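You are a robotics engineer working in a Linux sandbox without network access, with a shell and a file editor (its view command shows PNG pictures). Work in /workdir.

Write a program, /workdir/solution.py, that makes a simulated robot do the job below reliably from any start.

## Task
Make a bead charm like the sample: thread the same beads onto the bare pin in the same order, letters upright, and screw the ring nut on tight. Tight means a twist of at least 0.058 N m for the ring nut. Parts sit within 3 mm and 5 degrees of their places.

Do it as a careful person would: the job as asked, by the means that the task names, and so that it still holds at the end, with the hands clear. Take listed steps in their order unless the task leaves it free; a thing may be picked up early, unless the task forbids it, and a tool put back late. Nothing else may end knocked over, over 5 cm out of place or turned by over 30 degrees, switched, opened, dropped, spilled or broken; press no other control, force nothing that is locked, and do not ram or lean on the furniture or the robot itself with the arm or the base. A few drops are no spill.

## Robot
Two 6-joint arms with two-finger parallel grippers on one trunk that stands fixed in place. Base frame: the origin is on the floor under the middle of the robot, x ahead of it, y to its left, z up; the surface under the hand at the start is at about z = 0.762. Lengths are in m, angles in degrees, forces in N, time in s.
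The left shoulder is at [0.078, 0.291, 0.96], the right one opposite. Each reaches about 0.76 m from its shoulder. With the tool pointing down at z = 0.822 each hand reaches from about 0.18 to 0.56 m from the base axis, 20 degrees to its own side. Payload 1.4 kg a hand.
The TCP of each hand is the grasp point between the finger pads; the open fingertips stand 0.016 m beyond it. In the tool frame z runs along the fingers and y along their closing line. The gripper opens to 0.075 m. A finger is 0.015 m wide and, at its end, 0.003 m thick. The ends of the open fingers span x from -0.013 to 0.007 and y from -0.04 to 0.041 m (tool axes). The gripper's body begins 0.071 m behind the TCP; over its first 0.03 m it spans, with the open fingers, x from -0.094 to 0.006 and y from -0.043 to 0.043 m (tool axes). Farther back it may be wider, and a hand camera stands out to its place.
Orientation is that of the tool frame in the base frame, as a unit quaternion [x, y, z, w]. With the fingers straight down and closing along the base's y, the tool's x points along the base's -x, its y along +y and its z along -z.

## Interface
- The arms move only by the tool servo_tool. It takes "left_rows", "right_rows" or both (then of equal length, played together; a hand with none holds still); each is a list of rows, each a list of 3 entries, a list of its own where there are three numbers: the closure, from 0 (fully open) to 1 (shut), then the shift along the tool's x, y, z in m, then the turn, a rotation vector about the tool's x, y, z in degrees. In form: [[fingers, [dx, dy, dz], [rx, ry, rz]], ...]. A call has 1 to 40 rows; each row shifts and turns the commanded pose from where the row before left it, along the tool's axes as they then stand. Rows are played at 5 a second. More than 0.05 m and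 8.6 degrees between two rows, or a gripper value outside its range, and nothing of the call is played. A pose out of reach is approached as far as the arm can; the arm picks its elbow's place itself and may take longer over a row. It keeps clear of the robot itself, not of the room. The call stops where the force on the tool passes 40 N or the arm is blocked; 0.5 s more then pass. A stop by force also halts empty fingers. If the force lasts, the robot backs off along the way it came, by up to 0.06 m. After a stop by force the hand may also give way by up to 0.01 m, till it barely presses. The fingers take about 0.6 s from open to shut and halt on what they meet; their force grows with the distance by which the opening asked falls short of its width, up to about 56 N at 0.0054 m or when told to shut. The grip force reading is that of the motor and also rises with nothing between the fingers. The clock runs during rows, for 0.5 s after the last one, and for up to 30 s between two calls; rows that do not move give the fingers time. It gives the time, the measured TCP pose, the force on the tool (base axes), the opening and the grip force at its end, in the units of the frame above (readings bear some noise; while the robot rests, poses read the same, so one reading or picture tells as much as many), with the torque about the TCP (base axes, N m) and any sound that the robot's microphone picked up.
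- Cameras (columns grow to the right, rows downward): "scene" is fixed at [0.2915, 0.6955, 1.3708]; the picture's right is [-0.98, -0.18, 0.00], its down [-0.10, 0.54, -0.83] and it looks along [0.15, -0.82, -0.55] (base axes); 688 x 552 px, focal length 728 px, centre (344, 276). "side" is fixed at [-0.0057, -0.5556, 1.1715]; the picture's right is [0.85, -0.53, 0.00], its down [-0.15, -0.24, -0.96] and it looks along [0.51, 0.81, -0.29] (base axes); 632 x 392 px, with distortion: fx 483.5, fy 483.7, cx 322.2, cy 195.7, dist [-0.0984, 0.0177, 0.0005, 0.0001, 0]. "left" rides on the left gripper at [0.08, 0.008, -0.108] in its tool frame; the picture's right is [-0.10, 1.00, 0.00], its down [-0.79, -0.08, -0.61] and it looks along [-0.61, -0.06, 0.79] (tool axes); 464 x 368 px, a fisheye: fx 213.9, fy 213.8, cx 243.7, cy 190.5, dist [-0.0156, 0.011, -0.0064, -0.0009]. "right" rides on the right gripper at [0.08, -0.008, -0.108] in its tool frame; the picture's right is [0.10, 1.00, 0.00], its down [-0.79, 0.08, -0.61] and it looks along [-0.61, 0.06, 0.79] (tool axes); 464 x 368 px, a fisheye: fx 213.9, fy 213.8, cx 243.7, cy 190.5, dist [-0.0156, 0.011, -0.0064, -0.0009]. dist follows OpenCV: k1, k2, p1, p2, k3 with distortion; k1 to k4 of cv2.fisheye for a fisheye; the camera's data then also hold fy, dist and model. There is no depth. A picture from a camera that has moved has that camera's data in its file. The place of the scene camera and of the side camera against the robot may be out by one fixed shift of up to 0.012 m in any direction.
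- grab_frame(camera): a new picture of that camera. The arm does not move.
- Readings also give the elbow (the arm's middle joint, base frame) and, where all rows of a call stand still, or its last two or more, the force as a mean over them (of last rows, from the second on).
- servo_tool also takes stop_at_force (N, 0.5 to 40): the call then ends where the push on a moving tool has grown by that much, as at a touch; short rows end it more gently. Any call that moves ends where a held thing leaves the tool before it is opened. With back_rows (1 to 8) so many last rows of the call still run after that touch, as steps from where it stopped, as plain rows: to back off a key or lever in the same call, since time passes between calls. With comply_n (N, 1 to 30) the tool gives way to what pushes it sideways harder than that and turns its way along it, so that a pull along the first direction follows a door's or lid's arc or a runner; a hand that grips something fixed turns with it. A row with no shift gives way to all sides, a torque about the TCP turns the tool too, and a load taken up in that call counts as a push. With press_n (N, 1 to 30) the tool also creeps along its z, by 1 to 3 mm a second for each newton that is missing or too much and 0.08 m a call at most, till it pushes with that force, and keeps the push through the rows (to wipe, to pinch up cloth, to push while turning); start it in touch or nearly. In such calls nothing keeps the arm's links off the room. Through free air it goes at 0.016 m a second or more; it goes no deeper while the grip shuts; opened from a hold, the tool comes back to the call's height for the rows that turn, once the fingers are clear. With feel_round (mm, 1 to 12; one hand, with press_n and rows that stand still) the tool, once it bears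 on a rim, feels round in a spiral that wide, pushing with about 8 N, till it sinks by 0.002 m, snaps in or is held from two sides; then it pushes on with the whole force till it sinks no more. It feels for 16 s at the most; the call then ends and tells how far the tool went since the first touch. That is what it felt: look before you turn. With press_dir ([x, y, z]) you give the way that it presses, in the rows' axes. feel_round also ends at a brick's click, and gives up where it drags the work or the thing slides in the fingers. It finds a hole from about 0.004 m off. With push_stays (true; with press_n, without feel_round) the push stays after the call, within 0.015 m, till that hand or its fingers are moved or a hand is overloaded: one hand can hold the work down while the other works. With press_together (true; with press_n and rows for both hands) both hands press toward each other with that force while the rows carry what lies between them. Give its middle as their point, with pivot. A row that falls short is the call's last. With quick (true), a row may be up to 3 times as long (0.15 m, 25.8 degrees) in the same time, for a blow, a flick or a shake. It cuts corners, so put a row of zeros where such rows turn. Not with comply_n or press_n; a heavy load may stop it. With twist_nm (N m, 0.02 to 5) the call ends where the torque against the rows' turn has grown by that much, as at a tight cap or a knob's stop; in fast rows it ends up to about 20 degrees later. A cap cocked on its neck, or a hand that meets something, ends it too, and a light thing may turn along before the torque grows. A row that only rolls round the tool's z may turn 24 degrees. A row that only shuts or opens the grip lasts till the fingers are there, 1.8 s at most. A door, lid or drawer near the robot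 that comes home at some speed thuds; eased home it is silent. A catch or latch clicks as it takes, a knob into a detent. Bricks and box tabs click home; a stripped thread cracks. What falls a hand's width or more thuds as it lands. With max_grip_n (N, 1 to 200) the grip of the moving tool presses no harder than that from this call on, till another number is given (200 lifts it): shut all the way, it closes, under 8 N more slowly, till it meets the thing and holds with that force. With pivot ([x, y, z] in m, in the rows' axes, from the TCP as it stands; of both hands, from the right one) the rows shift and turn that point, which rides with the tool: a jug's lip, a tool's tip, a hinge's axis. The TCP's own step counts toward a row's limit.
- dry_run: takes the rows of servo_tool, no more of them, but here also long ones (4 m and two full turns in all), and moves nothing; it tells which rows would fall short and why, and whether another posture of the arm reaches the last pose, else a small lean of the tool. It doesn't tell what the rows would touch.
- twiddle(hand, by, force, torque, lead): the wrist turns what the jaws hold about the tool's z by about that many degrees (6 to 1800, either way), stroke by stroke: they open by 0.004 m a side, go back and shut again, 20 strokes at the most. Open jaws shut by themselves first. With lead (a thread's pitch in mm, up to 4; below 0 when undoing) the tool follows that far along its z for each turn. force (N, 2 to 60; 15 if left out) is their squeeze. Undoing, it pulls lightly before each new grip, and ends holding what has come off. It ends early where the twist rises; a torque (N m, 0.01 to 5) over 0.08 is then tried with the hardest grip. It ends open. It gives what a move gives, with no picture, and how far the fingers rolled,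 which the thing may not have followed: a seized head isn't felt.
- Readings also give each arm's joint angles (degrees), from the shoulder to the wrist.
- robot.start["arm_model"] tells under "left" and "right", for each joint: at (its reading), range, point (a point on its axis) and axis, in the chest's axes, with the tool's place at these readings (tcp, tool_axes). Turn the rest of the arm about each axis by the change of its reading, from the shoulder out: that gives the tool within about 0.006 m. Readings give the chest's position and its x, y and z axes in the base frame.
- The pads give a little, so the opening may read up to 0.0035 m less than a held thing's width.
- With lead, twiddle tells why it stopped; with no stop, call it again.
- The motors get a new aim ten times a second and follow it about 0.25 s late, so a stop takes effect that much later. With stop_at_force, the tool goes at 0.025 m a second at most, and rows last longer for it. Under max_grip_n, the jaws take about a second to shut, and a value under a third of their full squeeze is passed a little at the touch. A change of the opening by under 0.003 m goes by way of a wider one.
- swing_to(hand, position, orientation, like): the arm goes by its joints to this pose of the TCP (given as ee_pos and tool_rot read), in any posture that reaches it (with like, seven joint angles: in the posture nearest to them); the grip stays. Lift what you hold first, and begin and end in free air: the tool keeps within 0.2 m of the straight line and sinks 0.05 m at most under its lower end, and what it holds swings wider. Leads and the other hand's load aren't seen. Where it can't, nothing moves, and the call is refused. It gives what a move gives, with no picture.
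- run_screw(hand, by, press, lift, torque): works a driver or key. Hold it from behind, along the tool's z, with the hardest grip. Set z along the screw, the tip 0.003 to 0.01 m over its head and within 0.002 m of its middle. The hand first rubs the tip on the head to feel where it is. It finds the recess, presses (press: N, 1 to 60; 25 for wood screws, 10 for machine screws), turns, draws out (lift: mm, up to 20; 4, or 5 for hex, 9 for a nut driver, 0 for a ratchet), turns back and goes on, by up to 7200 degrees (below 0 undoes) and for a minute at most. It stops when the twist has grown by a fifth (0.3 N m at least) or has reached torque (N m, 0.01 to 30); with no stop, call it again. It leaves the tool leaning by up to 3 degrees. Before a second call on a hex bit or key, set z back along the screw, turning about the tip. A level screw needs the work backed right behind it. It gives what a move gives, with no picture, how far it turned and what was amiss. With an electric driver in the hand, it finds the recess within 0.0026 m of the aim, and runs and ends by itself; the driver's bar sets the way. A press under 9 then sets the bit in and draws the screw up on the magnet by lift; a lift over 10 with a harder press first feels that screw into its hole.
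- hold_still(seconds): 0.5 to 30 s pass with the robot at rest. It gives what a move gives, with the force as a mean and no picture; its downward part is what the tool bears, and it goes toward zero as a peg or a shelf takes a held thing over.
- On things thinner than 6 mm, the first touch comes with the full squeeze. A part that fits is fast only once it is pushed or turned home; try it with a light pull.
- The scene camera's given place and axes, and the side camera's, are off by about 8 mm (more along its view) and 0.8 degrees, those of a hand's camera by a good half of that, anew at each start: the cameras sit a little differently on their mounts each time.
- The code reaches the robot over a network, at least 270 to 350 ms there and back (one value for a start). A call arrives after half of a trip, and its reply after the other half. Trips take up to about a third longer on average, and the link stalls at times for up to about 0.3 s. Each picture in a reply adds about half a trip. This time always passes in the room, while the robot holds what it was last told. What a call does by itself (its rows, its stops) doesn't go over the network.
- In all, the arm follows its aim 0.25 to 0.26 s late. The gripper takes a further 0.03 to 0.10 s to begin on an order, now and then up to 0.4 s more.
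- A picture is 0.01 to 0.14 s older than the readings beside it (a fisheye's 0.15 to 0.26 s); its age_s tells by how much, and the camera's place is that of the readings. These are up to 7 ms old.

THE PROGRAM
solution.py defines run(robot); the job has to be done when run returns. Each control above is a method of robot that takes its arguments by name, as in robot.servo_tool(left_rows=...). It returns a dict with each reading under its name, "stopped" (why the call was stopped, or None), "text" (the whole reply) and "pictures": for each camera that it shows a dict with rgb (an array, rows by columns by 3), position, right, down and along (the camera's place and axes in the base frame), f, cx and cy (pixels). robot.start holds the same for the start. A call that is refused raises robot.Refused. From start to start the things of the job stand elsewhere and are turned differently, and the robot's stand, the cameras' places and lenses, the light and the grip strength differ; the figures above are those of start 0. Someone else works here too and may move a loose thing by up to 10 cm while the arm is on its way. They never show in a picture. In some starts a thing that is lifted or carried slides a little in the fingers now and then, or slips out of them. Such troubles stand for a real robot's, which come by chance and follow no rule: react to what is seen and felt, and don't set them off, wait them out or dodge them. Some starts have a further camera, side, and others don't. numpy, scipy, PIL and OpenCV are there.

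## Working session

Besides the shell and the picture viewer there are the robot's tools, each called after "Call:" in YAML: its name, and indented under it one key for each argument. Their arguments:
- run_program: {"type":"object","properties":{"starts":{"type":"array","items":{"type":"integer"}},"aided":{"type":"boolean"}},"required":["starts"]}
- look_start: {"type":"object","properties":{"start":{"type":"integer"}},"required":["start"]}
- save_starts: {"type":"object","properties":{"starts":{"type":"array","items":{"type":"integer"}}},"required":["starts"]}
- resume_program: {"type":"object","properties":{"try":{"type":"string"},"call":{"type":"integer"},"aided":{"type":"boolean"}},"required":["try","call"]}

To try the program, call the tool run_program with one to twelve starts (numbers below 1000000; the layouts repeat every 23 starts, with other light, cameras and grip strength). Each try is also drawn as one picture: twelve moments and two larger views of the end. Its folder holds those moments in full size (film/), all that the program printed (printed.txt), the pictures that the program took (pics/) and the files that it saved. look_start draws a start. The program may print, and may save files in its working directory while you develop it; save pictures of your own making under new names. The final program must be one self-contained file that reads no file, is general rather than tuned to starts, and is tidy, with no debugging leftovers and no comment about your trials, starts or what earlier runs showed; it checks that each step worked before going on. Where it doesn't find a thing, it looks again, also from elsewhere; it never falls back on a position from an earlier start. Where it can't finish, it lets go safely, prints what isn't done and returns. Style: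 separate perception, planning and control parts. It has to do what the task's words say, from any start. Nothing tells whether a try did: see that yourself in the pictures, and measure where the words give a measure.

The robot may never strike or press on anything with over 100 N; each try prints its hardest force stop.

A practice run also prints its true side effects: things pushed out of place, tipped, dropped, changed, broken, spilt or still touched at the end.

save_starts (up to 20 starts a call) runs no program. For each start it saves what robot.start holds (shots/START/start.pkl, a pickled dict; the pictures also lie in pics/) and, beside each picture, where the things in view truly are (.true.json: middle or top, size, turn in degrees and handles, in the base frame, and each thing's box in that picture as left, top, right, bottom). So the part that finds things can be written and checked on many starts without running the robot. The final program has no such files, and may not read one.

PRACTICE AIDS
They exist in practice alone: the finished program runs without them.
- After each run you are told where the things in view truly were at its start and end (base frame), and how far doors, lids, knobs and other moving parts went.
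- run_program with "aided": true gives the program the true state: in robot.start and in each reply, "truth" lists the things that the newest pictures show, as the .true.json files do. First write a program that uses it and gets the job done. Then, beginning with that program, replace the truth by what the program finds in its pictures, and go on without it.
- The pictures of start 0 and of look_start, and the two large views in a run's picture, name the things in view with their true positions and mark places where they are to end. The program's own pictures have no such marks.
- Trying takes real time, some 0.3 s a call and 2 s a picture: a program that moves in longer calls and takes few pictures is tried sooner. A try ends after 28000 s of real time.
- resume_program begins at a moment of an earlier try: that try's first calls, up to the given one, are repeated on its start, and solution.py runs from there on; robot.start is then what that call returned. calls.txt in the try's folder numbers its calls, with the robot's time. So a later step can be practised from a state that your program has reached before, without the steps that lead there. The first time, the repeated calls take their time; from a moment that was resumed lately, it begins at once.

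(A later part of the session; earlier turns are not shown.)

```bash
cd /workdir; cat src/60_job.py
```

```text
# ======================================================================================
# The job
# ======================================================================================

class Unfinished(Exception):
    """The job can't be finished."""


class Job:
    # For the left hand: x, y, azimuth, lean and finger opening; the varied openings serve to calibrate the camera
    SURVEY = [(0.30, 0.28, -10, 10, 75 * MM), (0.30, 0.10, -20, 14, 30 * MM), (0.42, 0.08, -5, 35, 75 * MM),
              (0.38, 0.15, 30, 32, 10 * MM), (0.46, 0.30, -5, 35, 50 * MM), (0.44, 0.28, -65, 35, 75 * MM)]
    WIDE_SURVEY = [(0.28, 0.20, -50, 10, FULL_OPENING), (0.36, 0.05, -40, 20, FULL_OPENING), (0.50, 0.10, -10, 25, FULL_OPENING),
                   (0.42, 0.20, 50, 20, FULL_OPENING), (0.42, 0.38, 20, 20, FULL_OPENING), (0.30, 0.36, 60, 15, FULL_OPENING)]
    ATTEMPTS, PECKS, JOGS, STROKES = 10, 10, 9, 80
    CARRY_GRIP, TWIST_GRIP = 25, 12

    def __init__(self, robot):
        self.robot, self.scene = robot, Scene()
        self.hands = [Hand(robot, side, self.scene.gauge) for side in SIDES]
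        self.arms = [hand.model for hand in self.hands]
        self.last_seen, self.tried_grasps, self.used_spots = {}, [], []
        self.order, self.is_tight = None, False

    def do(self):
        self.survey()
        for kind in self.order:
            self.add(kind)
            self.scene.stack.append(kind)
        self.tighten(self.add(RING_NUT))
        self.check_charm()

    # ---- Getting about

    def hand_of(self, arm):
        return self.hands[self.arms.index(arm)]

    def other(self, hand):
        return self.hands[hand is self.hands[0]]

    def obstacles(self):
        """All that stands in the way just now."""
        return Obstacles(self.scene, postures={hand.model: hand.joints for hand in self.hands})

    def travel(self, hand, joints):
        route = [joints]
        if self.scene.clutter is not None:
            opening = max(hand.opening, FULL_OPENING * (1 - hand.closure))
            route = plan_route(hand.model, self.obstacles(), hand.joints, joints, opening, hand.load.ball if hand.load else None)
        self.heed(hand.travel(route))
        if norm(hand.pose.p - hand.model.hand(joints).p) > 30 * MM:
            raise Setback("the arm was held back")

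    @staticmethod
    def heed(stopped):
        if stopped:
            raise Setback(stopped)

    def park(self, hand):
        joints = resting_joints(hand.model)
        if np.abs(hand.joints - joints).max() > 6:
            self.travel(hand, joints)

    def go(self, hand, pose):
        """Take a hand to a pose, with the other hand out of the way."""
        self.park(self.other(hand))
        self.travel(hand, hand.model.joints(pose))

    def look(self, hand):
        shot = hand.shoot()
        self.scene.take_in([shot])
        hand.play = shot.play
        return shot

    # ---- Looking round

    def sweep(self, hand, stations):
        shots, side = [], SIDES[hand.side]
        for x, y, azimuth, lean, opening in stations:
            hand.aim_fingers(opening)
            self.go(hand, Pose(np.array([x, side * y, CRUISE_Z]), tool_frame(side * azimuth, lean)))
            shots.append(hand.shoot())
        return shots

    def look_at(self, point, slope, count):
        """Shots of a point from several sides."""
        shots = []
        for arm, pose in islice(plan_views(self.arms, Obstacles(self.scene), point, slope), count):
            hand = self.hand_of(arm)
            hand.aim_fingers(FULL_OPENING)
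            with suppress(Setback):
                self.go(hand, pose)
                shots.append(self.look(hand))
        return shots

    def survey(self):
        """Calibrate the cameras, find the pin and the parts, and read the sample."""
        scene, shots = self.scene, []
        for hand in self.hands:
            if hand.pose.p[2] < CRUISE_Z - 30 * MM:
                self.heed(hand.move(Pose(np.r_[hand.pose.p[:2], CRUISE_Z], tool_frame(hand.joints[0], 32))))
        for hand in self.hands:
            own = self.sweep(hand, self.SURVEY)
            hand.model.mount = fit_mount([shot.view for shot in own], hand.model.mount)
            for shot in own:
                shot.refresh()
            shots += own
        if not scene.survey(shots):
            shots += [shot for hand in self.hands for shot in self.sweep(hand, self.WIDE_SURVEY)]
            if not scene.survey(shots):
                raise Unfinished("the bare pin wasn't found")
        order, evidence = read_stack([shot.view for shot in shots], scene.sample)
        if evidence < 0.1 or len(set(order)) < len(order):
            shots += self.look_at(scene.sample + STACK_LENGTH / 2 * UP, 25, 3)
            scene.sample = find_sample([shot.view for shot in shots])
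            order, evidence = read_stack([shot.view for shot in shots], scene.sample)
        if evidence < -0.1:
            raise Unfinished("the sample couldn't be read")
        self.order = order

    def seek(self, kind, shots):
        self.scene.take_in(shots)
        self.scene.discover(shots, 2)
        if not self.scene.find(kind):
            self.scene.discover(shots, 1, [HUES[kind.colour]])

    def locate(self, kind):
        """A part on the table; if none is known, it is sought where it last was, and then everywhere."""
        known, last = self.scene.find(kind), self.last_seen.get(kind)
        if last is not None and not (known and (known.belief > 0.5 or norm(known.mark.place - last) < 30 * MM)):
            self.seek(kind, self.look_at(last, 55, 3))
        for stations in (self.SURVEY, self.WIDE_SURVEY):
            if not self.scene.find(kind):
                self.seek(kind, [shot for hand in self.hands for shot in self.sweep(hand, stations)])
        if not self.scene.find(kind):
            raise Unfinished(f"the {kind} wasn't found")
        return self.scene.find(kind)

    # ---- Picking up and putting down

    def confirm(self, thing):
        """Look from a safe distance whether a doubtful thing is what it seems."""
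        kind = thing.kind
        for shot in self.look_at(thing.mark.place, 55, 1):
            self.scene.inspect(shot, thing)
        return thing is self.scene.find(kind)

    def approach(self, kind):
        """Bring a hand over a part, and make sure there of what it is and how it lies."""
        scene, grasp = self.scene, None
        for _ in range(self.ATTEMPTS):
            thing = self.locate(kind)
            self.last_seen[kind] = thing.mark.place
            grasp = grasp or plan_grasp(self.arms, scene, thing, None, self.tried_grasps)
            if thing.belief < 0.6 and grasp.cost > 50 and not self.confirm(thing):
                grasp = None
                continue
            hand = self.hand_of(grasp.arm)
            hand.aim_fingers(grasp.opening)
            self.tried_grasps.append(grasp)
            self.go(hand, grasp.pose.shifted(LOOK_HEIGHT * UP))
            shot = self.look(hand)
            scene.inspect(shot, thing)
            if thing is not scene.find(kind):
                scene.discover([shot], 1, [thing.hue])
                grasp = None
                continue
            hand.play = shot.play
            planned = self.tried_grasps.pop()
            grasp = plan_grasp(self.arms, scene, thing, planned, self.tried_grasps)
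            if planned.likeness(grasp.arm, grasp.pose) > 0.2:
                self.tried_grasps.append(grasp)
                return hand, thing, grasp
        raise Setback(f"no steady view of the {kind}")

    def follow_up(self, hand, thing):
        shot = self.look(hand)
        shows = self.scene.follow_up(shot, thing)
        hand.play = shot.play
        return shows

    def pick(self, kind):
        hand, thing, grasp = self.approach(kind)
        hand.aim_fingers(grasp.opening)
        self.heed(hand.move(grasp.pose.shifted(NEAR_HEIGHT * UP), speed=0.5))
        hand.nudge(np.zeros(3), grasp.pose.p + NEAR_HEIGHT * UP, 1.5 * MM, 3 * MM)
        if not self.follow_up(hand, thing) and sight_costs(hand.model, Obstacles(self.scene, thing), hand.pose[None], thing.pose.p) < 2:
            raise Setback(f"the {kind} is no longer between the fingers")
        grasp = grasp.brought_to(thing)
        self.heed(hand.move(grasp.pose.shifted(2 * MM * UP), speed=0.2))
        hand.nudge(np.zeros(3), grasp.pose.p + MM * UP, 1.5 * MM, 2 * MM)
        self.follow_up(hand, thing)
        grasp = grasp.brought_to(thing)
        hand.nudge(np.zeros(3), grasp.pose.p, 1.2 * MM, 1.0 * MM)
        if hand.bears_down and hand.pose.p[2] - grasp.pose.p[2] > (1 + len(self.tried_grasps)) * MM:
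            raise Setback(f"the fingers can't get down to the {kind}")
        hand.ease_off()
        hand.set_fingers(0, rows=6, max_grip_n=self.CARRY_GRIP)
        hand.load = Load(kind, gripped(kind.shape, hand.pose.inverse() @ thing.pose), grasp)
        self.scene.things.remove(thing)
        self.check_load(hand)
        self.heed(hand.move(hand.pose.shifted(50 * MM * UP), speed=0.5))
        self.check_load(hand, doubt_turn=True)
        self.tried_grasps.clear()
        return hand

    def check_load(self, hand, doubt_turn=False):
        """See how the load sits in the fingers now; gives the shot."""
        if not hand.holds:
            raise Setback(f"the {hand.load.kind} isn't held as it should be")
        load, shot = hand.load, hand.shoot()
        if load.grasp.is_square:
            load.inside = right_way_up(load.kind.shape, see_held(shot, load.kind, load.inside, doubt_turn))
        return shot

    def let_go(self, hand):
        """Open the fingers and lift them clear."""
        hand.set_fingers(max(hand.load.grasp.opening, hand.opening + 8 * MM))
        hand.load = None
        hand.move(hand.pose.shifted(40 * MM * UP), speed=0.5)

    def set_down(self, hand):
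        load, scene = hand.load, self.scene
        pose = plan_set_down(hand.model, scene, load.kind.shape, load.inside, hand.pose.p, self.used_spots)
        self.used_spots.append(pose.apply(load.inside.p))
        self.go(hand, pose.shifted(LOOK_HEIGHT * UP))
        self.look(hand)
        self.heed(hand.move(pose.shifted(4 * MM * UP), speed=0.3))
        hand.nudge(np.zeros(3), pose.p, 5 * MM, MM)
        scene.note_put_down(load.kind, hand.pose @ load.inside)
        self.let_go(hand)

    def recover(self):
        """Get the hands empty and clear after a setback."""
        for hand in self.hands:
            if hand.load:
                self.last_seen[hand.load.kind] = np.r_[hand.pose.p[:2], Scene.BEAD_Z]
            if hand.load and hand.opening > 2 * MM and hand.pose.p[2] > TABLE_Z + 35 * MM:
                hand.move(hand.pose.shifted(30 * MM * UP), speed=0.3)
                with suppress(Setback):
                    self.set_down(hand)
            if hand.load:
                self.let_go(hand)
            elif hand.pose.p[2] < CRUISE_Z - 60 * MM:
                hand.move(hand.pose.shifted(30 * MM * UP), speed=0.5)

    # ---- Threading

    def add(self, kind):
        """Get one more part onto the pin; gives the hand that did it."""
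        was_at_pin, visits, self.used_spots = None, 0, []
        for _ in range(self.ATTEMPTS):
            try:
                if was_at_pin and self.is_on_pin(was_at_pin, kind):
                    return was_at_pin
                was_at_pin, hand = None, self.pick(kind)
                if not self.can_thread(hand):
                    self.set_down(hand)
                    continue
                self.go(hand, self.plan_threading(hand)[0].shifted(45 * MM * UP))
                self.check_load(hand)
                was_at_pin, visits = hand, visits + 1
                watch = self.post_watch(hand, visits - 1)
                self.thread(hand, watch)
                if kind is RING_NUT:
                    self.start_nut(hand)
                    return hand
                if self.drop_bead(hand, watch):
                    return hand
            except Setback:
                if was_at_pin and was_at_pin.load and was_at_pin.holds:
                    was_at_pin = None
                self.recover()
        raise Unfinished(f"the {kind} couldn't be put on the pin")

    def plan_threading(self, hand):
        scene, load = self.scene, hand.load
        return plan_threading(hand.model, Obstacles(scene, scene.tip), scene.tip.place, load.kind.shape, load.inside)

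    def can_thread(self, hand):
        return hand.load.grasp.is_square and self.plan_threading(hand)[1] < REGRASP_COST + 8

    def post_watch(self, hand, skip):
        """Put the other hand where its camera sees the pin's tip from aside, passing over so many of the best places."""
        scene, watcher = self.scene, self.other(hand)
        watcher.aim_fingers(FULL_OPENING)
        poses = plan_watching(watcher.model, self.obstacles(), scene.tip.place, azimuth_of(hand.pose), scene.sample)
        for pose in islice(poses, skip, skip + 4):
            self.travel(watcher, watcher.model.joints(pose))
            view = self.look(watcher).view
            tip = scene.see_tip(view, scene.tip.place, 7 * MM)
            if tip is not None:
                return Watch(view, tip, scene.tip.place, scene.is_full, knows_height=scene.is_full)
        raise Setback("the pin's tip doesn't show from aside")

    def settle_on_pin(self, hand, shot, reach):
        """Correct a hand's pose by where its shot shows the pin's tip; tells whether it does."""
        shows = self.scene.sight_tip(shot, reach)
        self.scene.gauge.adjust([shot], (20, 8, 4))
        hand.play = shot.play
        return shows

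    def hover(self, hand, watch):
        """Hold the load upright a little over the pin's tip, where both cameras see both, and take aim."""
        scene, load, azimuth = self.scene, hand.load, azimuth_of(hand.pose)
        for _ in range(4):
            if not self.can_thread(hand):
                raise Setback(f"the {load.kind} has turned in the fingers")
            self.heed(hand.move(hover_pose(load, scene.tip.place + 16 * MM * UP, azimuth), speed=0.6))
            shot = self.check_load(hand)
            scene.take_in([shot])
            if not self.settle_on_pin(hand, shot, 9 * MM) or hand.pose.apply(load.foot)[2] < PIN_TIP_Z + 11 * MM:
                continue
            watch.aim = scene.tip.place
            self.measure(hand, watch, shot)
            shot.sight(scene.tip, shot.view.pose.inverse().apply(watch.aim), 0.3 * MM, 0.7 * MM)
            scene.gauge.adjust([shot], (20, 8, 4))
            hand.play, watch.aim = shot.play, scene.tip.place
            if angle_between(hand.pose.R @ load.inside.axis, UP) < 4:
                return
        raise Setback("no clear view of the pin's tip")

    def measure(self, hand, watch, shot=None):
        """Where the load's foot is against the pin's tip."""
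        load, shot = hand.load, shot or self.check_load(hand)
        tip = self.scene.see_tip(shot.view, watch.aim, 5 * MM)
        load.inside = watch.measure(self.other(hand).shoot().view, shot, watch.aim if tip is None else tip, load.kind, load.inside)
        foot = hand.pose.apply(load.foot)
        watch.has_caught = load.kind is RING_NUT and self.scene.has_caught(shot.view, foot)
        return foot - watch.aim

    def line_up(self, hand, watch, offset, slack):
        """Bring the load's foot to an offset from the pin's tip; gives the offset reached."""
        for leniency in (1, 1.3, 1.6, 2):
            hand.nudge(hand.load.foot, watch.aim + offset, 0.8 * slack, 2 * MM)
            gap = self.measure(hand, watch)
            if norm((gap - offset)[:2]) < leniency * slack or watch.has_caught:
                break
        return gap

    def thread(self, hand, watch):
        """Set the load down on the pin's tip, a little elsewhere each time, until the pin goes into its hole."""
        shape = hand.load.kind.shape
        search = HoleSearch(shape)
        begun, enough, home = -MM * np.array((0.8, 2.2, 3.2) if shape is NUT else (2.5, 6, 9))
        self.hover(hand, watch)
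        for _ in range(self.PECKS):
            above = self.line_up(hand, watch, search.best() + 5 * MM * UP, 0.55 * search.catch)
            hand.rise(-above[2] - 8 * MM)
            gap = self.measure(hand, watch)
            if gap[2] > home and (gap[2] < begun or watch.has_caught):
                hand.rise(-gap[2] - THREAD_LENGTH - MM)
                gap = self.measure(hand, watch)
            if gap[2] < enough and norm(gap[:2]) < 4 * MM:
                return
            search.missed(above)
            hand.rise(6 * MM - gap[2])
            if angle_between(hand.pose.R @ hand.load.inside.axis, UP) > 8 or norm(gap[:2]) > 4 * MM:
                self.hover(hand, watch)
        raise Setback("the pin doesn't go into the hole")

    def jog(self, hand, width, count):
        """Free a bead from the shoulder below the pin's thread: tap it from both sides, or take it and let it fall anew.

        Gives False if the fingers find no bead there.
        """
        middle, opening, is_there = hand.pose, hand.opening, True
        if count % 2:
            hand.set_fingers(0, rows=5, max_grip_n=self.TWIST_GRIP)
            is_there = hand.opening > width / 2
            if is_there:
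                hand.move(middle.shifted(MM * (3 * UP + 3 * level(azimuth_of(middle) + 90 * (count - 1)))), speed=0.1)
            hand.set_fingers(opening)
            hand.move(middle, speed=0.1)
        else:
            hand.set_fingers(width + 3 * MM, rows=2)
            for side in (1, -1, 0):
                hand.move(middle.shifted(side * (4.5 + count / 3) * MM * middle.R[:, 1]), speed=0.1)
            hand.set_fingers(opening, rows=2)
        return is_there

    def drop_bead(self, hand, watch):
        """Let a threaded bead slide down the pin; tells whether it is seen to have done so."""
        scene, kind, may_hang = self.scene, hand.load.kind, True
        hand.set_fingers(hand.load.grasp.opening)
        for count in range(self.JOGS + 1):
            own, aside = hand.shoot().view, self.other(hand).shoot().view
            hanging = stack_evidence([own], kind, watch.aim - THREAD_LENGTH * UP) if may_hang else -1
            is_down = stack_evidence([aside], kind, scene.stack_top) > max(hanging, 0.1)
            if is_down or count == self.JOGS or (count > 1 and hanging < -0.3):
                break
            may_hang = self.jog(hand, kind.shape.width, count)
        self.last_seen[kind] = np.r_[watch.aim[:2], Scene.BEAD_Z]
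        self.let_go(hand)
        return is_down

    def is_on_pin(self, hand, kind):
        """Look whether a part that has left the hand now sits on top of the stack."""
        scene = self.scene
        azimuth = heading(scene.tip.place - hand.linkage.base)
        self.go(hand, Pose(scene.tip.place + 40 * MM * UP - 55 * MM * level(azimuth), tool_frame(azimuth, 22)))
        shot = self.look(hand)
        if kind is RING_NUT:
            scene.nut_height = NUT_SET_Z
            if scene.see_nut(shot, np.arange(0, 180, 20)) is None:
                scene.nut_height = None
            return bool(scene.nut_height)
        return (stack_evidence([shot.view], kind, scene.stack_top) > 0.1
                or stack_evidence([shot.view for shot in self.look_at(scene.stack_top, 30, 2)], kind, scene.stack_top) > 0)

    # ---- The nut

    def ring(self):
        return np.r_[self.scene.tip.place[:2], self.scene.nut_height] + RING_MIDDLE

    def twist(self, hand, by, speed, torque):
        """Turn the hand clockwise about the pin, bearing down so that the pin stays home; gives why it stopped early, or None."""
        angles = np.linspace(0, by, 30)[1:]
        drops = THREAD_PITCH * angles / 360 + 1.5 * MM * np.minimum(angles / 30, 1)
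        poses = Pose(self.ring() - np.outer(drops, UP), turn(UP, -angles)) @ hand.pose.shifted(-self.ring())
        return hand.follow(hand.model.joints(poses), speed=speed, twist_nm=torque)

    def start_nut(self, hand):
        """Turn the nut onto the thread as far as the wrist goes before letting go of it."""
        self.scene.nut_height = NUT_SET_Z
        with suppress(Setback):
            self.park(self.other(hand))
        lean = lean_against(hand.load.inside.axis)
        _, low, _ = plan_strokes(hand.model, Obstacles(self.scene, self.scene.tip), self.ring(), (lean,))
        self.twist(hand, np.clip(azimuth_of(hand.pose) - low, 15, 45), 0.5, 0.15)
        hand.set_fingers(STROKE_OPENING)
        hand.load = None

    def face_ring(self, hand, lean, azimuth, guess, is_sure):
        """Swing the open hand round the nut and look; gives the azimuth of the ring's plane, which a sure guess may tell."""
        hand.follow(hand.model.joints(stroke_pose(self.ring(), lean, np.linspace(azimuth_of(hand.pose), azimuth, 30))))
        shot = self.look(hand)
        self.settle_on_pin(hand, shot, 5 * MM)
        if is_sure and self.scene.see_nut(shot, np.array([guess])) is not None:
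            return guess
        ring = self.scene.see_nut(shot, guess + np.arange(0, 180, 15))
        return guess if ring is None else ring

    def stroke(self, hand, lean, low, is_wary):
        """Take the ring and turn it.

        Gives whether the fingers found it, by how much they turned, whether the twist stopped them, and whether it stayed flat between them.
        """
        hand.nudge(np.zeros(3), stroke_pose(self.ring(), lean, azimuth_of(hand.pose)).p, 1.2 * MM, 1.5 * MM, 10)
        hand.set_fingers(0, rows=5, max_grip_n=self.TWIST_GRIP)
        is_found, start = hand.opening > 2 * MM, azimuth_of(hand.pose)
        stopped = self.twist(hand, min(start - low, 40), 0.25, 0.2) if is_wary else self.twist(hand, start - low, 0.6, 0.15)
        is_flat = is_found and 2 * MM < hand.opening < 5.8 * MM
        hand.set_fingers(STROKE_OPENING, rows=3)
        return is_found, start - azimuth_of(hand.pose), "torque" in (stopped or ""), is_flat

    def tighten(self, hand):
        """Turn the nut stroke by stroke, until it sits on the beads and twice stands up to the twist."""
        self.park(self.other(hand))
        lean, low, high = plan_strokes(hand.model, Obstacles(self.scene, self.scene.tip), self.ring())
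        ring, wary, refusals, misses = self.face_ring(hand, lean, (low + high) / 2, azimuth_of(hand.pose), False), 0, 0, 0
        for _ in range(self.STROKES):
            start = stroke_start(ring, low, high, wary > 0)
            if abs(azimuth_of(hand.pose) - start) > 8:
                ring = self.face_ring(hand, lean, start, ring, True)
                continue
            is_found, turned, was_stopped, is_flat = self.stroke(hand, lean, low, wary > 0)
            before, ring = ring, self.face_ring(hand, lean, high, azimuth_of(hand.pose), is_flat)
            advance = (before - ring + 30) % 180 - 30
            balked = was_stopped or wrap(advance - turned, 180) < -25
            refusals = refusals + 1 if is_found and wary and balked and advance < 25 else 0
            wary, misses = 3 if balked else max(wary - 1, 0), 0 if is_found else misses + 1
            self.is_tight = refusals >= 2 and self.scene.nut_height + NUT.foot[2] < self.scene.stack_top[2] + 2.5 * MM
            if self.is_tight or misses > 2:
                break
        hand.rise(50 * MM)
        if not self.is_tight:
            raise Unfinished("the nut didn't come tight")

    # ---- The end

    def check_charm(self):
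        foot = np.r_[self.scene.tip.place[:2], PIN_FOOT_Z]
        made, _ = read_stack([shot.view for shot in self.look_at(foot + STACK_LENGTH / 2 * UP, 25, 2)], foot)
        if made != self.order:
            raise Unfinished("the charm doesn't look like the sample: " + ", ".join(map(str, made)))

    def clear_hands(self):
        for hand in self.hands:
            try:
                self.park(hand)
            except Setback as setback:
                print(f"The {hand.side} hand stopped short of its resting place: {setback}")

    def undone(self):
        if self.order is None:
            return ["the whole charm"]
        steps = [f"put on the {kind}" for kind in self.order[len(self.scene.stack):] + [RING_NUT] * (not self.scene.nut_height)]
        return steps + ["tighten the nut"] * (not self.is_tight)


def run(robot):
    job = Job(robot)
    try:
        job.do()
        print("The charm is made and its nut is tight.")
    except (Unfinished, Setback, robot.Refused) as trouble:
        job.recover()
        print(f"Stopped: {trouble}. Not done: {'; '.join(job.undone()) or 'the final check'}.")
    job.clear_hands()
```

```bash
cd /workdir; cat src/12_arm.py src/40_plan.py; cat cs.py; ls runs/028_start37 runs/028_start37/pics | head -50
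```

```text
# ======================================================================================
# Known beforehand: the robot's arms and hands
# ======================================================================================

SIDES = {"left": 1, "right": -1}
STAND_FRONT, STAND_TOP = 0.175, 0.845
FULL_OPENING = 75 * MM
FINGER_FRONT = 6 * MM
FINGER_Z = MM * np.array([16, 8, 0, -8, -16, -24, -32, -42, -55])
FINGER_BACK = MM * np.array([-3.1, -12.9, -21.1, -27.6, -34.3, -41, -62, -94, -94])
FINGER_THICKNESS = MM * np.array([2.85, 4.2, 5.7, 6.95, 9.7, 13.2, 16.4, 20.6, 25])
FINGER_CORNER = np.array([FINGER_FRONT, 0, FINGER_Z[0]])


def finger_sections(opening, z):
    """The corners (inner front, outer front, inner back) of both fingers at the depths z, in tool axes."""
    back, thickness = (np.interp(-z, -FINGER_Z, row) for row in (FINGER_BACK, FINGER_THICKNESS))
    front, inner = np.full_like(z, FINGER_FRONT), np.full_like(z, opening / 2)
    recess = 0.0475 * (10.5 * MM - z)
    corners = np.array([[front, inner, z], [front, inner + thickness, z], [back, inner + recess, z]]).transpose(0, 2, 1)
    return np.array([corners, corners * (1, -1, 1)])


class Linkage:
    """One arm's kinematics: base yaw, three pitch joints, wrist yaw and tool roll."""
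    AXES = np.array([UP, EY, EY, EY, EX, UP])
    LINKS = np.array([[0.02, 0, 0], [0, 0, 0.264], [-0.06, 0, 0.245], [0, 0, 0.074], [0, 0, 0], [0.044, 0, 0.1662]])
    LIMITS = np.array([[-140, 140], [-88, 118], [2, 175], [-88, 88], [-88, 88], [-118, 118]])
    MASSES = np.array([0, 1.4, 1.0, 0.45, 0.35, 0.6])

    def __init__(self, base):
        self.base = base

    def chain(self, joints):
        """The tool's pose, and a point on each joint's axis and that axis."""
        joints = np.asarray(joints, float)
        pose, pivots, axes = Pose(np.broadcast_to(self.base, joints.shape[:-1] + (3,))), [], []
        for index, (axis, link) in enumerate(zip(self.AXES, self.LINKS)):
            R = pose.R @ turn(axis, joints[..., index])
            pivots.append(pose.p)
            axes.append(R @ axis)
            pose = Pose(pose.p + R @ link, R)
        return pose, np.stack(pivots, -2), np.stack(axes, -2)

    def tool(self, joints):
        return self.chain(joints)[0]

    def joints(self, tool):
        wrist = tool.p - tool.R @ self.LINKS[5] - self.base
        yaw = np.degrees(np.arctan2(wrist[..., 1], wrist[..., 0]))
        R = turn(UP, -yaw) @ tool.R
        pitch = np.arctan2(R[..., 0, 2], R[..., 2, 2]) % (2 * np.pi)
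        out = np.hypot(wrist[..., 0], wrist[..., 1]) - self.LINKS[0, 0] - self.LINKS[3, 2] * np.sin(pitch)
        up = wrist[..., 2] - self.LINKS[3, 2] * np.cos(pitch)
        upper, fore = norm(self.LINKS[1]), norm(self.LINKS[2])
        bend = np.arccos(np.clip((out ** 2 + up ** 2 - upper ** 2 - fore ** 2) / (2 * upper * fore), -1, 1))
        shoulder = np.arctan2(out, up) - np.arctan2(fore * np.sin(bend), upper + fore * np.cos(bend))
        elbow = bend - np.arctan2(self.LINKS[2, 0], self.LINKS[2, 2])
        rest = [shoulder, elbow, pitch - shoulder - elbow, -np.arcsin(np.clip(R[..., 1, 2], -1, 1)),
                np.arctan2(R[..., 1, 0], R[..., 1, 1])]
        return np.stack([yaw, *np.degrees(rest)], -1)

    def leeway(self, joints):
        """Degrees left to the nearest joint limit or to the stretched elbow."""
        to_limits = np.minimum(joints - self.LIMITS[:, 0], self.LIMITS[:, 1] - joints).min(-1)
        return np.minimum(to_limits, (joints[..., 2] - 24) / 2)

    @staticmethod
    def jerkiness(joints):
        """How badly the arm makes small moves, which it does the worse the more it is stretched."""
        return (np.maximum(62 - joints[..., 2], 0) / 8) ** 2

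    def gravity_torques(self, joints):
        tool, pivots, axes = self.chain(joints)
        middles = (pivots + np.concatenate([pivots[..., 1:, :], (tool.p - 0.04 * tool.axis)[..., None, :]], -2)) / 2
        beyond = np.triu(np.ones((6, 6))) * self.MASSES
        moments = beyond @ middles - beyond.sum(1)[:, None] * pivots
        return np.sum(np.cross(moments, -9.81 * UP) * axes, -1)


# ======================================================================================
# Planning
# ======================================================================================

def hand_balls(opening):
    """Balls that fill the hand, as rows of x, y, z and radius in tool axes; the finger ends come first."""
    balls = []
    for z, count in ((14, 3), (10, 3), (5, 4), (-1, 4), (-8, 4), (-17, 4), (-28, 4), (-42, 5), (-55, 5)):
        back, thickness = (np.interp(-z * MM, -FINGER_Z, row) for row in (FINGER_BACK, FINGER_THICKNESS))
        radius = thickness / 2 + 0.4 * MM
        balls += [(x, side * (opening + thickness) / 2, z * MM, radius) for side in (1, -1)
                  for x in np.linspace(FINGER_FRONT - radius, back + radius, count)]
    body = [(x, y, -75, 12) for x in np.linspace(-86, -2, 5) for y in (-34, 0, 34)]
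    body += [(-44, 0, z, 32) for z in (-105, -135, -170)] + [(-82, 0, -97, 15), (-90, 0, -175, 32), (80, 0, -108, 24)]
    body += [(x, 0, -118, 12) for x in (-4, 16, 36, 56)]
    return np.vstack([balls, MM * np.array(body)])


FINGER_END_BALLS = 28


def arm_balls(arm, joints):
    """A few big balls that fill a whole arm and leave a margin round it."""
    hand, pivots, _ = arm.chain(joints)
    in_hand = MM * np.array([(0, 0, 0, 45), (-15, 0, -25, 55), (-45, 0, -65, 75), (-44, 0, -125, 70), (-70, 0, -175, 80), (60, 0, -112, 50)])
    links = np.vstack([np.linspace(pivots[3], pivots[2], 4), np.linspace(pivots[2], pivots[1], 4)[1:]])
    return np.vstack([np.c_[hand.apply(in_hand[:, :3]), in_hand[:, 3]], np.c_[links, np.full(len(links), 70 * MM)]])


def resting_joints(arm):
    """Where an idle arm waits; the left one, which has room beside it, swings outward."""
    azimuth = 50 if arm.linkage.base[1] > 0 else -5
    return arm.joints(Pose(np.r_[(arm.linkage.base + 0.22 * level(azimuth))[:2], CRUISE_Z], tool_frame(azimuth, 15)))


class Obstacles:
    """All that stands in the way but one thing: upright posts (x, y, radius, top), slabs of any outline, and the arms.

    An arm is taken to be resting unless `postures` gives its joint readings.
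    """

    def __init__(self, scene, but=None, postures=()):
        postures = {arm: resting_joints(arm) for arm in scene.gauge.arms} | dict(postures)
        self.other_arm = {arm: np.float32(arm_balls(other, postures[other])) for arm, other in permutations(postures)}
        pin, sample_foot = scene.tip.place[:2], scene.sample[:2]
        posts = [(*sample_foot, 50 * MM, TABLE_Z + 28 * MM), (*sample_foot, 15 * MM, TABLE_Z + 213 * MM),
                 (*pin, 34 * MM, TABLE_Z + 18 * MM), (*pin, 13 * MM, COLLAR_Z)]
        if but is not scene.tip:
            posts += [(*pin, 13 * MM, scene.stack_top[2] + NUT.height * bool(scene.nut_height)), (*pin, 4 * MM, PIN_TIP_Z)]
        posts += [(*thing.mark.place[:2], 12 * MM, thing.pose.p[2] + thing.kind.shape.depth(thing.R))
                  for thing in scene.things if thing is not but]
        self.posts = np.float32(posts)
        self.is_tall = self.posts[:, 3] > TABLE_Z + 60 * MM
        x = np.float32(chart_points(0)[..., 0])
        on_table = distance_to((scene.clutter < 0) & (x > x[scene.clutter > 0].min() + 12 * MM))
        is_on_board = isinstance(but, Thing) and scene.ground(but.mark.place) == BOARD_Z
        self.slabs = [(scene.board - MM, BOARD_Z + (-4 if is_on_board else 1) * MM), (on_table - 12 * MM, TABLE_Z + 55 * MM), (x - STAND_FRONT, STAND_TOP)]

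    def gaps(self, arm, centres, radii):
        """The least gap from a set of an arm's balls to the tall posts, to the low ones, to each slab and to the other arm."""
        centres = centres.astype(np.float32)
        x, y, z = (centres[..., k, None] for k in range(3))
        beside = np.hypot(x - self.posts[:, 0], y - self.posts[:, 1]) - self.posts[:, 2]
        to_posts = self._distance(beside, z - self.posts[:, 3])
        distances = [to_posts[..., self.is_tall].min(-1), to_posts[..., ~self.is_tall].min(-1)]
        distances += [self._distance(look_up(outline, centres), z[..., 0] - top) for outline, top in self.slabs]
        balls = self.other_arm[arm]
        distances.append((np.sqrt((x - balls[:, 0]) ** 2 + (y - balls[:, 1]) ** 2 + (z - balls[:, 2]) ** 2) - balls[:, 3]).min(-1))
        return np.stack([(distance - radii).min(-1) for distance in distances], -1)

    @staticmethod
    def _distance(beside, above):
        return np.hypot(np.maximum(beside, 0), np.maximum(above, 0)) + np.minimum(np.maximum(beside, above), 0)

    def arm_gaps(self, arm, joints, opening, load=None):
        """Gaps of the finger ends, and of the rest of the arm with its load, for a stack of joint readings."""
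        hand, pivots, _ = arm.chain(joints)
        balls = hand_balls(opening)
        if load is not None:
            balls = np.vstack([balls, load])
        links = [pivots[:, 4], pivots[:, 3]] + [pivots[:, 3] + share * (pivots[:, 2] - pivots[:, 3]) for share in (0.2, 0.4, 0.6)]
        centres = np.concatenate([hand.apply(balls[:, :3]), np.stack(links, 1)], axis=1)
        radii = np.r_[balls[:, 3], [42 * MM] * len(links)]
        ends, rest = np.s_[:FINGER_END_BALLS], np.s_[FINGER_END_BALLS:]
        above_table = (centres[:, rest, 2] - radii[rest]).min(1) - TABLE_Z
        return self.gaps(arm, centres[:, ends], radii[ends]), np.c_[self.gaps(arm, centres[:, rest], radii[rest]), above_table]


def shortfall(value, wanted):
    return np.maximum(1 - value / wanted, 0) ** 2


def plan_route(arm, obstacles, start, goal, opening, load=None):
    """Waypoints in joint readings that lead clear of everything from start to goal."""
    def detours(joints):
        pose = arm.hand(joints)
        azimuth, high = azimuth_of(pose), np.r_[pose.p[:2], max(pose.p[2], CRUISE_Z)]
        poses = [pose.shifted(lift * UP) for lift in (0.05, 0.12)] + [pose.shifted(0.03 * UP - 0.08 * pose.axis)]
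        poses += [Pose(high, R) for R in (pose.R, tool_frame(azimuth, 35), tool_frame(joints[0], 55))]
        poses += [Pose(np.r_[(arm.linkage.base + out * level(joints[0]))[:2], z], tool_frame(joints[0], lean))
                  for out, z, lean in ((0.22, CRUISE_Z, 15), (0.35, CRUISE_Z + 0.04, 40))]
        return [joints] + [q for q in map(arm.joints, poses) if arm.linkage.leeway(q) > 2]

    ends = arm.hand(np.array([start, goal])).p
    gaps_at_ends = np.hstack(obstacles.arm_gaps(arm, np.array([start, goal]), opening, load))

    def cost(a, b):
        span = np.abs(b - a).max()
        path = np.linspace(a, b, int(span / 2) + 2)
        gaps = np.hstack(obstacles.arm_gaps(arm, path, opening, load))
        from_ends = np.linalg.norm(arm.hand(path).p[:, None] - ends, axis=-1)
        wanted = np.minimum((0.8 * gaps_at_ends - MM + 0.2 * from_ends[..., None]).min(1), 45 * MM)
        return span / 100 + np.sum(np.maximum(wanted - gaps, 0).max(0) ** 2) / (7 * MM) ** 2

    direct = cost(start, goal)
    if direct < np.abs(goal - start).max() / 100 + 0.1:
        return [goal]
    firsts = sorted(((cost(start, q), q) for q in detours(start)), key=lambda pair: pair[0])
    lasts = sorted(((cost(q, goal), q) for q in detours(goal)), key=lambda pair: pair[0])
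    best, route = direct, [goal]
    for (to_first, first), (from_last, last) in product(firsts, lasts):
        if to_first + from_last + np.abs(last - first).max() / 100 < best:
            total = to_first + cost(first, last) + from_last
            if total < best:
                best, route = total, [first, last, goal]
    return route


def pinch_point(lean, height):
    """The middle of the pads at so much above their lowest corner, in the axes of a leaning tool."""
    R = tool_frame(0, lean)
    outline = (np.c_[np.r_[FINGER_FRONT, FINGER_FRONT, FINGER_BACK[:5]], np.zeros(7), np.r_[-0.03, FINGER_Z[0], FINGER_Z[:5]]]) @ R.T
    lowest = np.argmin(outline[:, 2])
    z = outline[lowest, 2] + height
    near, far = outline[:lowest + 1][::-1], outline[lowest:]
    return np.array([(np.interp(z, near[:, 2], near[:, 0]) + np.interp(z, far[:, 2], far[:, 0])) / 2, 0, z]) @ R


def posture_costs(arm, obstacles, poses, opening, gap=12 * MM, leeway=5.0, finesse=0.3):
    """For a stack of hand poses, how near each comes to obstacles, joint limits, the stretch and the other arm's side."""
    joints = arm.joints(poses)
    (ends, rest), left = obstacles.arm_gaps(arm, joints, opening), arm.linkage.leeway(joints)
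    across = -np.sign(arm.linkage.base[1]) * (poses.p - 0.15 * poses.axis)[:, 1]
    to_tall = np.minimum(ends[:, 0] + 10 * MM, rest[:, 0])
    risks = (shortfall(ends[:, 1:], 5 * MM).sum(1) + shortfall(rest[:, 1:], gap).sum(1) + 3 * shortfall(to_tall, 30 * MM)
             + 4 * shortfall(to_tall, 12 * MM) + shortfall(left, leeway) + 5 * (left < 0))
    awkwardness = (np.maximum(across - 0.1, 0) / 0.04) ** 2 + (wrap(azimuth_of(poses) - joints[:, 0]) / 130) ** 2
    return 10 * risks + awkwardness + finesse * Linkage.jerkiness(joints)


def sight_costs(arm, obstacles, poses, point):
    """For a stack of hand poses, how much stands between the camera and a point."""
    eyes = (poses @ arm.mount).p
    line = point + (eyes - point)[:, None] * np.linspace(0.15, 0.95, 12)[:, None]
    return np.minimum(5 * shortfall(obstacles.gaps(arm, line, 0)[:, :-1].min(1), 8 * MM), 15)


def viewing_poses(arm, point, azimuths, slopes, distances, dips=16):
    """Hand poses whose camera looks down on a point at some slopes, and has it so many degrees below the picture's middle."""
    R, slopes = tool_frame(azimuths, 52 + dips - slopes), np.radians(slopes)[..., None]
    eyes = point + np.asarray(distances)[..., None] * (np.sin(slopes) * UP - np.cos(slopes) * level(azimuths))
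    return Pose(eyes - R @ arm.mount.p, R)


def plan_views(arms, obstacles, point, slope):
    """Arms and hand poses from which a camera looks down on a point at some slope, from ever new sides."""
    azimuths, options = np.arange(-120, 121, 15), []
    for arm in arms:
        poses = viewing_poses(arm, point, azimuths, slope, 0.22)
        costs = posture_costs(arm, obstacles, poses, FULL_OPENING, 25 * MM) + sight_costs(arm, obstacles, poses, point + 20 * MM * UP)
        options += [(cost, azimuths[k], arm, poses[k]) for k, cost in enumerate(costs) if cost < 20]
    while options:
        _, azimuth, arm, pose = min(options, key=itemgetter(0))
        options = [option for option in options if abs(option[1] - azimuth) > 40]
        yield arm, pose


def plan_watching(arm, obstacles, tip, azimuth, sample_foot):
    """Poses, best first, from which a hand watches the pin's tip from aside while the other one works from an azimuth."""
    grid = np.meshgrid(np.arange(40, 121, 8), (17, 24, 31), np.arange(0.19, 0.31, 0.02), (0, 10, 20))
    asides, slopes, distances, dips = (axis.ravel() for axis in grid)
    poses = viewing_poses(arm, tip, azimuth - np.sign(arm.linkage.base[1]) * asides, slopes, distances, dips)
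    costs = posture_costs(arm, obstacles, poses, FULL_OPENING, 15 * MM, 8) + sight_costs(arm, obstacles, poses, tip + 20 * MM * UP)
    costs += ((asides - 65) / 25) ** 2 + ((slopes - 22) / 12) ** 2 + ((distances - 0.17) / 0.06) ** 2 + ((dips - 10) / 25) ** 2
    eyes = (poses @ arm.mount).p
    to_tip, to_sample = unit((tip - eyes) * (1, 1, 0)), unit((sample_foot - eyes) * (1, 1, 0))
    costs += 4 * np.exp(-(np.degrees(np.linalg.norm(to_tip - to_sample, axis=1)) / 5) ** 4)
    while True:
        best = np.argmin(costs)
        yield poses[best]
        costs += 3 * (np.abs(asides - asides[best]) < 12) + 3 * (distances < distances[best] + 0.01)


def lean_against(hole):
    """How far the fingers lean from a part's own downward direction, given its hole's direction in the tool's axes."""
    return np.degrees(np.arctan2(-hole[..., 0], -hole[..., 2]))


def right_way_up(shape, inside):
    """A held part's pose, taken the other way up where that makes no difference and suits threading."""
    flip = shape.is_round and not -35 < lean_against(inside.axis) <= 145
    return Pose(inside.p, inside.R @ turn(EX, 180 * flip))


def plan_threading(arm, obstacles, tip, shape, inside):
    """The best pose of a hand that holds a part upright with its foot on the pin's tip, and its cost."""
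    lean = lean_against(inside.axis)
    parts = Pose(np.tile(tip - shape.foot, (36, 1)), turn(UP, np.arange(0, 360, 10)))
    poses = parts @ inside.inverse()
    costs = posture_costs(arm, obstacles, poses, shape.width + 20 * MM, 25 * MM, 12, 1)
    costs += (wrap(azimuth_of(poses) - heading(tip - arm.linkage.base)) / 40) ** 2
    costs += ((lean - 36) / 22) ** 2 + (max(29 - lean, lean - 80, 0) / 2) ** 2
    return poses[np.argmin(costs)], costs.min()


def hover_pose(load, point, azimuth):
    """The pose of a hand at some azimuth that holds its load upright with its foot on a point."""
    R = tool_frame(azimuth, lean_against(load.inside.axis))
    R = shortest_turn(R @ load.inside.axis, UP) @ R
    return Pose(point - R @ load.foot, R)


HEADINGS = np.arange(-180, 181, 15)


def regrasp_costs(shape, holes, reach_costs=(HEADINGS / 80) ** 4):
    """For a part about to be let go with its hole in these directions: the risk of that, and the work then left.

    A part that is left lying has to be taken again from behind, which costs so much for each heading of its hole.
    """
    tilts = np.degrees(np.arccos(np.clip(np.abs(holes[..., 2]) if shape.is_round else holes[..., 2], -1, 1)))
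    headings = np.degrees(np.arctan2(holes[..., 1], holes[..., 0]))
    reach = np.min([np.interp(headings + flip, HEADINGS, reach_costs, period=360) for flip in (0, 180 * shape.is_round)], axis=0)
    lying = 6 + reach + (np.abs(tilts - 90) / 18) ** 4
    return np.minimum((tilts / 18) ** 4, lying if shape is not DISC else np.inf)


LEANS, ROLLS = np.arange(-25, 51, 5), (-20, -10, 0, 10, 20)
SQUARE, REGRASP_COST = 12, 14


def free_spots(arm, scene, obstacles, near, used):
    """Spots with room for a part, best first and some way apart, and how bad each is."""
    spots = chart_points(TABLE_Z + 8 * MM)[::8, ::8].reshape(-1, 3)
    room = np.min([np.delete(obstacles.gaps(arm, spots[:, None], 0), 2, axis=1).min(1), np.abs(look_up(scene.board, spots)),
                   look_up(scene.clutter, spots) - 10 * MM], axis=0)
    handy = np.array([0.40, 0.14 * np.sign(arm.linkage.base[1]), spots[0, 2]])
    badness = 20 * shortfall(room, 50 * MM) + 100 * shortfall(room, 30 * MM)
    badness += np.sum((spots - handy) ** 2 + 0.3 * (spots - near) ** 2, axis=1) / 0.15 ** 2
    badness += sum(5 * (np.linalg.norm(spots - spot, axis=1) < 45 * MM) for spot in used)
    while True:
        best = np.argmin(badness)
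        yield spots[best], badness[best]
        badness[np.linalg.norm(spots - spots[best], axis=1) < 45 * MM] = np.inf


def plan_set_down(arm, scene, shape, inside, near, used):
    """A hand pose that puts a held part down where and how it is best taken again, away from spots already used."""
    obstacles, opening, best = Obstacles(scene), opening_for(shape.width), (np.inf, None)
    azimuths, leans = (grid.ravel() for grid in np.meshgrid(np.arange(-135, 136, 15), LEANS))
    R = tool_frame(azimuths, leans)
    solid = np.vstack([inside.apply(shape.points), finger_sections(shape.width, FINGER_Z).reshape(-1, 3)])
    for spot, badness in islice(free_spots(arm, scene, obstacles, near, used), 16):
        if badness > best[0]:
            break
        from_behind = Pose(np.tile(spot + 12 * MM * UP, (len(HEADINGS), 1)), tool_frame(HEADINGS, -22))
        reach_costs = np.min([posture_costs(each, obstacles, from_behind, opening) for each in scene.gauge.arms], axis=0)
        heights = scene.ground(spot) + MM - (R[:, 2] @ solid.T).min(1)
        poses = Pose(np.c_[(spot - R @ inside.p)[:, :2], heights], R)
        costs = badness + posture_costs(arm, obstacles, poses, opening)
        costs += regrasp_costs(shape, R @ inside.axis, ndimage.uniform_filter1d(np.minimum(reach_costs, 40), 3))
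        best = min(best, (costs.min(), poses[np.argmin(costs)]), key=itemgetter(0))
    return best[1]


@dataclass(eq=False)
class Grasp:
    """An arm, its hand's pose at a part, the part's pose and its width between the fingers; only a square grasp can thread."""
    arm: ArmModel
    pose: Pose
    part: Pose
    width: float
    is_square: bool
    cost: float

    @property
    def opening(self):
        return opening_for(self.width)

    def likeness(self, arm, poses):
        """From 0 to 1, how much an arm's poses are like this grasp."""
        turns, shifts = np.linalg.norm(to_rotvec(poses.R @ self.pose.R.T), axis=-1), np.linalg.norm(poses.p - self.pose.p, axis=-1)
        return (arm is self.arm) * np.exp(-(turns / 20) ** 2 - (shifts / (20 * MM)) ** 2)

    def brought_to(self, thing):
        """The same grasp for the part as it is now known to lie."""
        shape = thing.kind.shape
        spin = 0 if shape.is_round else to_rotvec(thing.R @ self.part.R.T)[2]
        handle, new_handle = self.part.apply(shape.handle), thing.pose.apply(shape.handle)
        return replace(self, pose=self.pose.turned(turn(UP, spin), handle).shifted(new_handle - handle), part=thing.pose)


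def opening_for(width):
    return max(width + 14 * MM, 22 * MM)


def gripped(shape, inside):
    """How a part lies in the tool's axes once the pads have centred and squared it."""
    if shape.is_round:
        R = tool_frame(0, lean_against(inside.axis)).T
    else:
        R = shortest_turn(max(np.r_[inside.R.T, -inside.R.T], key=itemgetter(1)), EY) @ inside.R
    handle = inside.apply(shape.handle) * (1, 0, 1)
    return right_way_up(shape, Pose(handle - R @ shape.handle, R))


def closing_lines(shape, R, room):
    """The ways to close the fingers on a part whose handle has so much room under it, cheapest first.

    Each is a cost, an azimuth, a roll, how far the pads reach below the handle, the part's width, and whether the grip is square.
    """
    ways, gripped_points = [], shape.points if shape.wire is None else shape.points[shape.points[:, 2] > -1.5 * MM]
    for azimuth, roll in product(heading(stood_up(R)[:, 0]) + np.arange(0, 360, 10), ROLLS):
        line = tool_frame(azimuth, 0, roll)[:, 1] @ R
        askew = np.degrees(np.arccos(min(norm(line[:2]) if shape.is_round else np.abs(line[:2]).max(), 1)))
        width = np.ptp(gripped_points @ line)
        depth = min(room - 1.7 * MM - opening_for(width) / 2 * np.sin(np.radians(abs(roll))), 0.72 * room, 8.2 * MM)
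        cost = (askew / 8) ** 2 if askew < SQUARE else 2 + (min(askew, 30) / 20) ** 2
        cost += (roll / 12) ** 2 + 20 * shortfall(depth, 4.3 * MM)
        is_edge_on = shape is NUT and width > 10 * MM
        ways.append((cost + 3 * is_edge_on, azimuth, roll, depth, width, askew < SQUARE and not is_edge_on))
    return sorted(ways, key=lambda way: way[0] + REGRASP_COST * (not way[-1]))


LOOK_HEIGHT, NEAR_HEIGHT = 45 * MM, 20 * MM


def plan_grasp(arms, scene, thing, like=None, unlike=()):
    """The cheapest way to take a thing, counting what follows, and staying close to one grasp and away from others."""
    shape, obstacles, at_pin = thing.kind.shape, Obstacles(scene, thing), Obstacles(scene, scene.tip)
    handle, put_downs = thing.pose.apply(shape.handle), tool_frame(np.array([[-110], [110]]), LEANS).reshape(-1, 3, 3)
    leans, heights, best = np.arange(20, 91, 7), (0, NEAR_HEIGHT, LOOK_HEIGHT), None
    threading = {arm: [plan_threading(arm, at_pin, scene.tip.place, shape, Pose(np.zeros(3), tool_frame(0, lean).T))[1]
                       for lean in leans] for arm in arms}
    for (cost, azimuth, roll, depth, width, is_square), arm in product(closing_lines(shape, thing.R, handle[2] - scene.ground(handle)), arms):
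        if best and cost + REGRASP_COST * (not is_square) > best.cost:
            break
        R, pinches = tool_frame(azimuth, LEANS, roll), np.array([pinch_point(lean, depth) for lean in LEANS])
        poses = Pose(handle - (R @ pinches[..., None])[..., 0], R)
        holes = np.array([right_way_up(shape, pose.inverse() @ thing.pose).axis for pose in poses])
        later = REGRASP_COST + regrasp_costs(shape, holes @ put_downs.transpose(0, 2, 1)).min(0)
        at_once = np.interp(lean_against(holes), leans, threading[arm], np.inf, np.inf) if is_square else np.inf
        costs = cost + np.minimum(at_once, later) + np.minimum(((LEANS - 35) / 14) ** 2, 2.5)
        costs += sum(10 * other.likeness(arm, poses) for other in unlike) + (6 - 6 * like.likeness(arm, poses) if like else 0)
        costs += np.mean([sight_costs(arm, obstacles, poses.shifted(z * UP), handle) for z in heights], axis=0)
        costs += np.max([posture_costs(arm, obstacles, poses.shifted(z * UP), opening_for(width)) for z in heights], axis=0)
        if not best or costs.min() < best.cost:
            best = Grasp(arm, poses[np.argmin(costs)], thing.pose, width, is_square, costs.min())
    return best


class HoleSearch:
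    """Where to set a part down on the pin's tip next, as a level offset from the best estimate of the right place."""
    OFFSETS = MM * np.mgrid[-4:4.1:0.25, -4:4.1:0.25, 0:1].reshape(3, -1).T
    SPREAD = 0.6 * MM

    def __init__(self, shape):
        self.catch = (0.8 if shape is NUT else 1.3) * MM
        self.odds = (1 + np.sum((self.OFFSETS / self.SPREAD) ** 2, axis=1) / 4) ** -2.5

    def _caught(self, offset):
        return np.exp(-(np.linalg.norm((self.OFFSETS - offset)[:, :2], axis=1) / self.catch) ** 4)

    def best(self):
        return max(self.OFFSETS, key=lambda offset: self._caught(offset) @ self.odds)

    def missed(self, offset):
        self.odds = self.odds * (1 - 0.85 * self._caught(offset))


STROKE_OPENING = 40 * MM


def stroke_pose(ring, lean, azimuth):
    """The pose of a hand that holds the nut's ring, whose middle is given, at some lean and from some azimuth."""
    R = tool_frame(azimuth, lean)
    return Pose(ring - R @ pinch_point(lean, 6 * MM), R)


def plan_strokes(arm, obstacles, ring, leans=(45, 65)):
    """The lean at which a hand best swings round the nut, and the lowest and the highest azimuth of that swing."""
    azimuths = np.round(heading(ring - arm.linkage.base)) + np.arange(-80, 81, 2)
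    swings = []
    for lean in leans:
        costs = posture_costs(arm, obstacles, stroke_pose(ring, lean, azimuths), STROKE_OPENING, 25 * MM, 8, 1.5)
        runs, _ = ndimage.label(costs < max(1.5, costs.min() + 1))
        swings.append((lean, *azimuths[runs == 1 + np.argmax(np.bincount(runs)[1:])][[0, -1]]))
    return max(swings, key=lambda swing: min(swing[2] - swing[1], 130))


def stroke_start(ring, low, high, is_wary):
    """The azimuth at which to take a ring: square to it, unless the closing fingers can turn it on to the swing's beginning."""
    lag = (ring - high + 15) % 180 - 15
    square = high + lag - 180
    return square if lag > (60 if is_wary else 100) and square > low + 30 else high


import sys,pickle,glob,cv2,numpy as np
def stats(rgb):
    f=rgb.astype(np.float32); H,W=f.shape[:2]; y,x=np.indices((H,W)); m=np.hypot(x-W/2,y-H/2)<200
    b=cv2.GaussianBlur(f,(0,0),1); L=np.log(b+2); r,bl=L[...,0]-L[...,1],L[...,2]-L[...,1]
    w=m&(r-bl>0.4)&(r>0.08)&(r<0.6)
    wood=np.median(b[w],0) if w.sum()>300 else np.zeros(3)
    g=f.mean(-1); hp=g-cv2.blur(g,(3,3)); e=cv2.erode(w.astype(np.uint8),np.ones((7,7)))>0
    n=1.48*np.median(np.abs(hp[e])) if e.sum()>100 else -1
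    gx=np.hypot(cv2.Sobel(g,5,1,0),cv2.Sobel(g,5,0,1)); g2=cv2.GaussianBlur(g,(0,0),1.5); gy=np.hypot(cv2.Sobel(g2,5,1,0),cv2.Sobel(g2,5,0,1)); s=m&(gy>np.percentile(gy[m],98))
    return np.r_[wood,np.log((wood[0]+1)/(wood[1]+1)),np.log((wood[2]+1)/(wood[1]+1)),n,np.percentile(gx[s],90)/np.percentile(gy[s],90),(f[m].max(-1)>252).mean()]
if __name__=='__main__':
    S=sorted(int(d.split('/')[1]) for d in glob.glob('shots/*')); A=[];N=[]
    for s in S:
        st=pickle.load(open('shots/%d/start.pkl'%s,'rb'))
        for c in('left','right'): A.append(stats(np.array(st['pictures'][c]['rgb']))); N.append((s,c[0]))
    A=np.array(A); np.set_printoptions(precision=2,suppress=True,linewidth=170)
    print(len(A)); print(np.percentile(A,[0,2,10,50,90,98,100],axis=0))
    for k,nm in ((1,'G'),(3,'r'),(4,'b'),(5,'noise'),(6,'sharp'),(7,'sat')):
        o=np.argsort(A[:,k]); print(nm,' '.join('%d%s:%.2f'%(*N[i],A[i,k]) for i in o[:6]),'...',' '.join('%d%s:%.2f'%(*N[i],A[i,k]) for i in o[-6:]))
runs/028_start37:
calls.txt
data.pkl
film
film.png
log.pkl
notes.txt
pics
printed.txt
solution.py

runs/028_start37/pics:
000_left.json
000_left.png
000_right.json
000_right.png
000_scene.json
000_scene.png
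000_side.json
000_side.png
003_left.json
003_left.png
006_left.json
006_left.png
009_left.json
009_left.png
011_left.json
011_left.png
014_left.json
014_left.png
016_left.json
016_left.png
020_right.json
020_right.png
022_right.json
022_right.png
025_right.json
025_right.png
028_right.json
028_right.png
030_right.json
030_right.png
033_right.json
033_right.png
036_right.json
036_right.png
038_right.json
038_right.png
```

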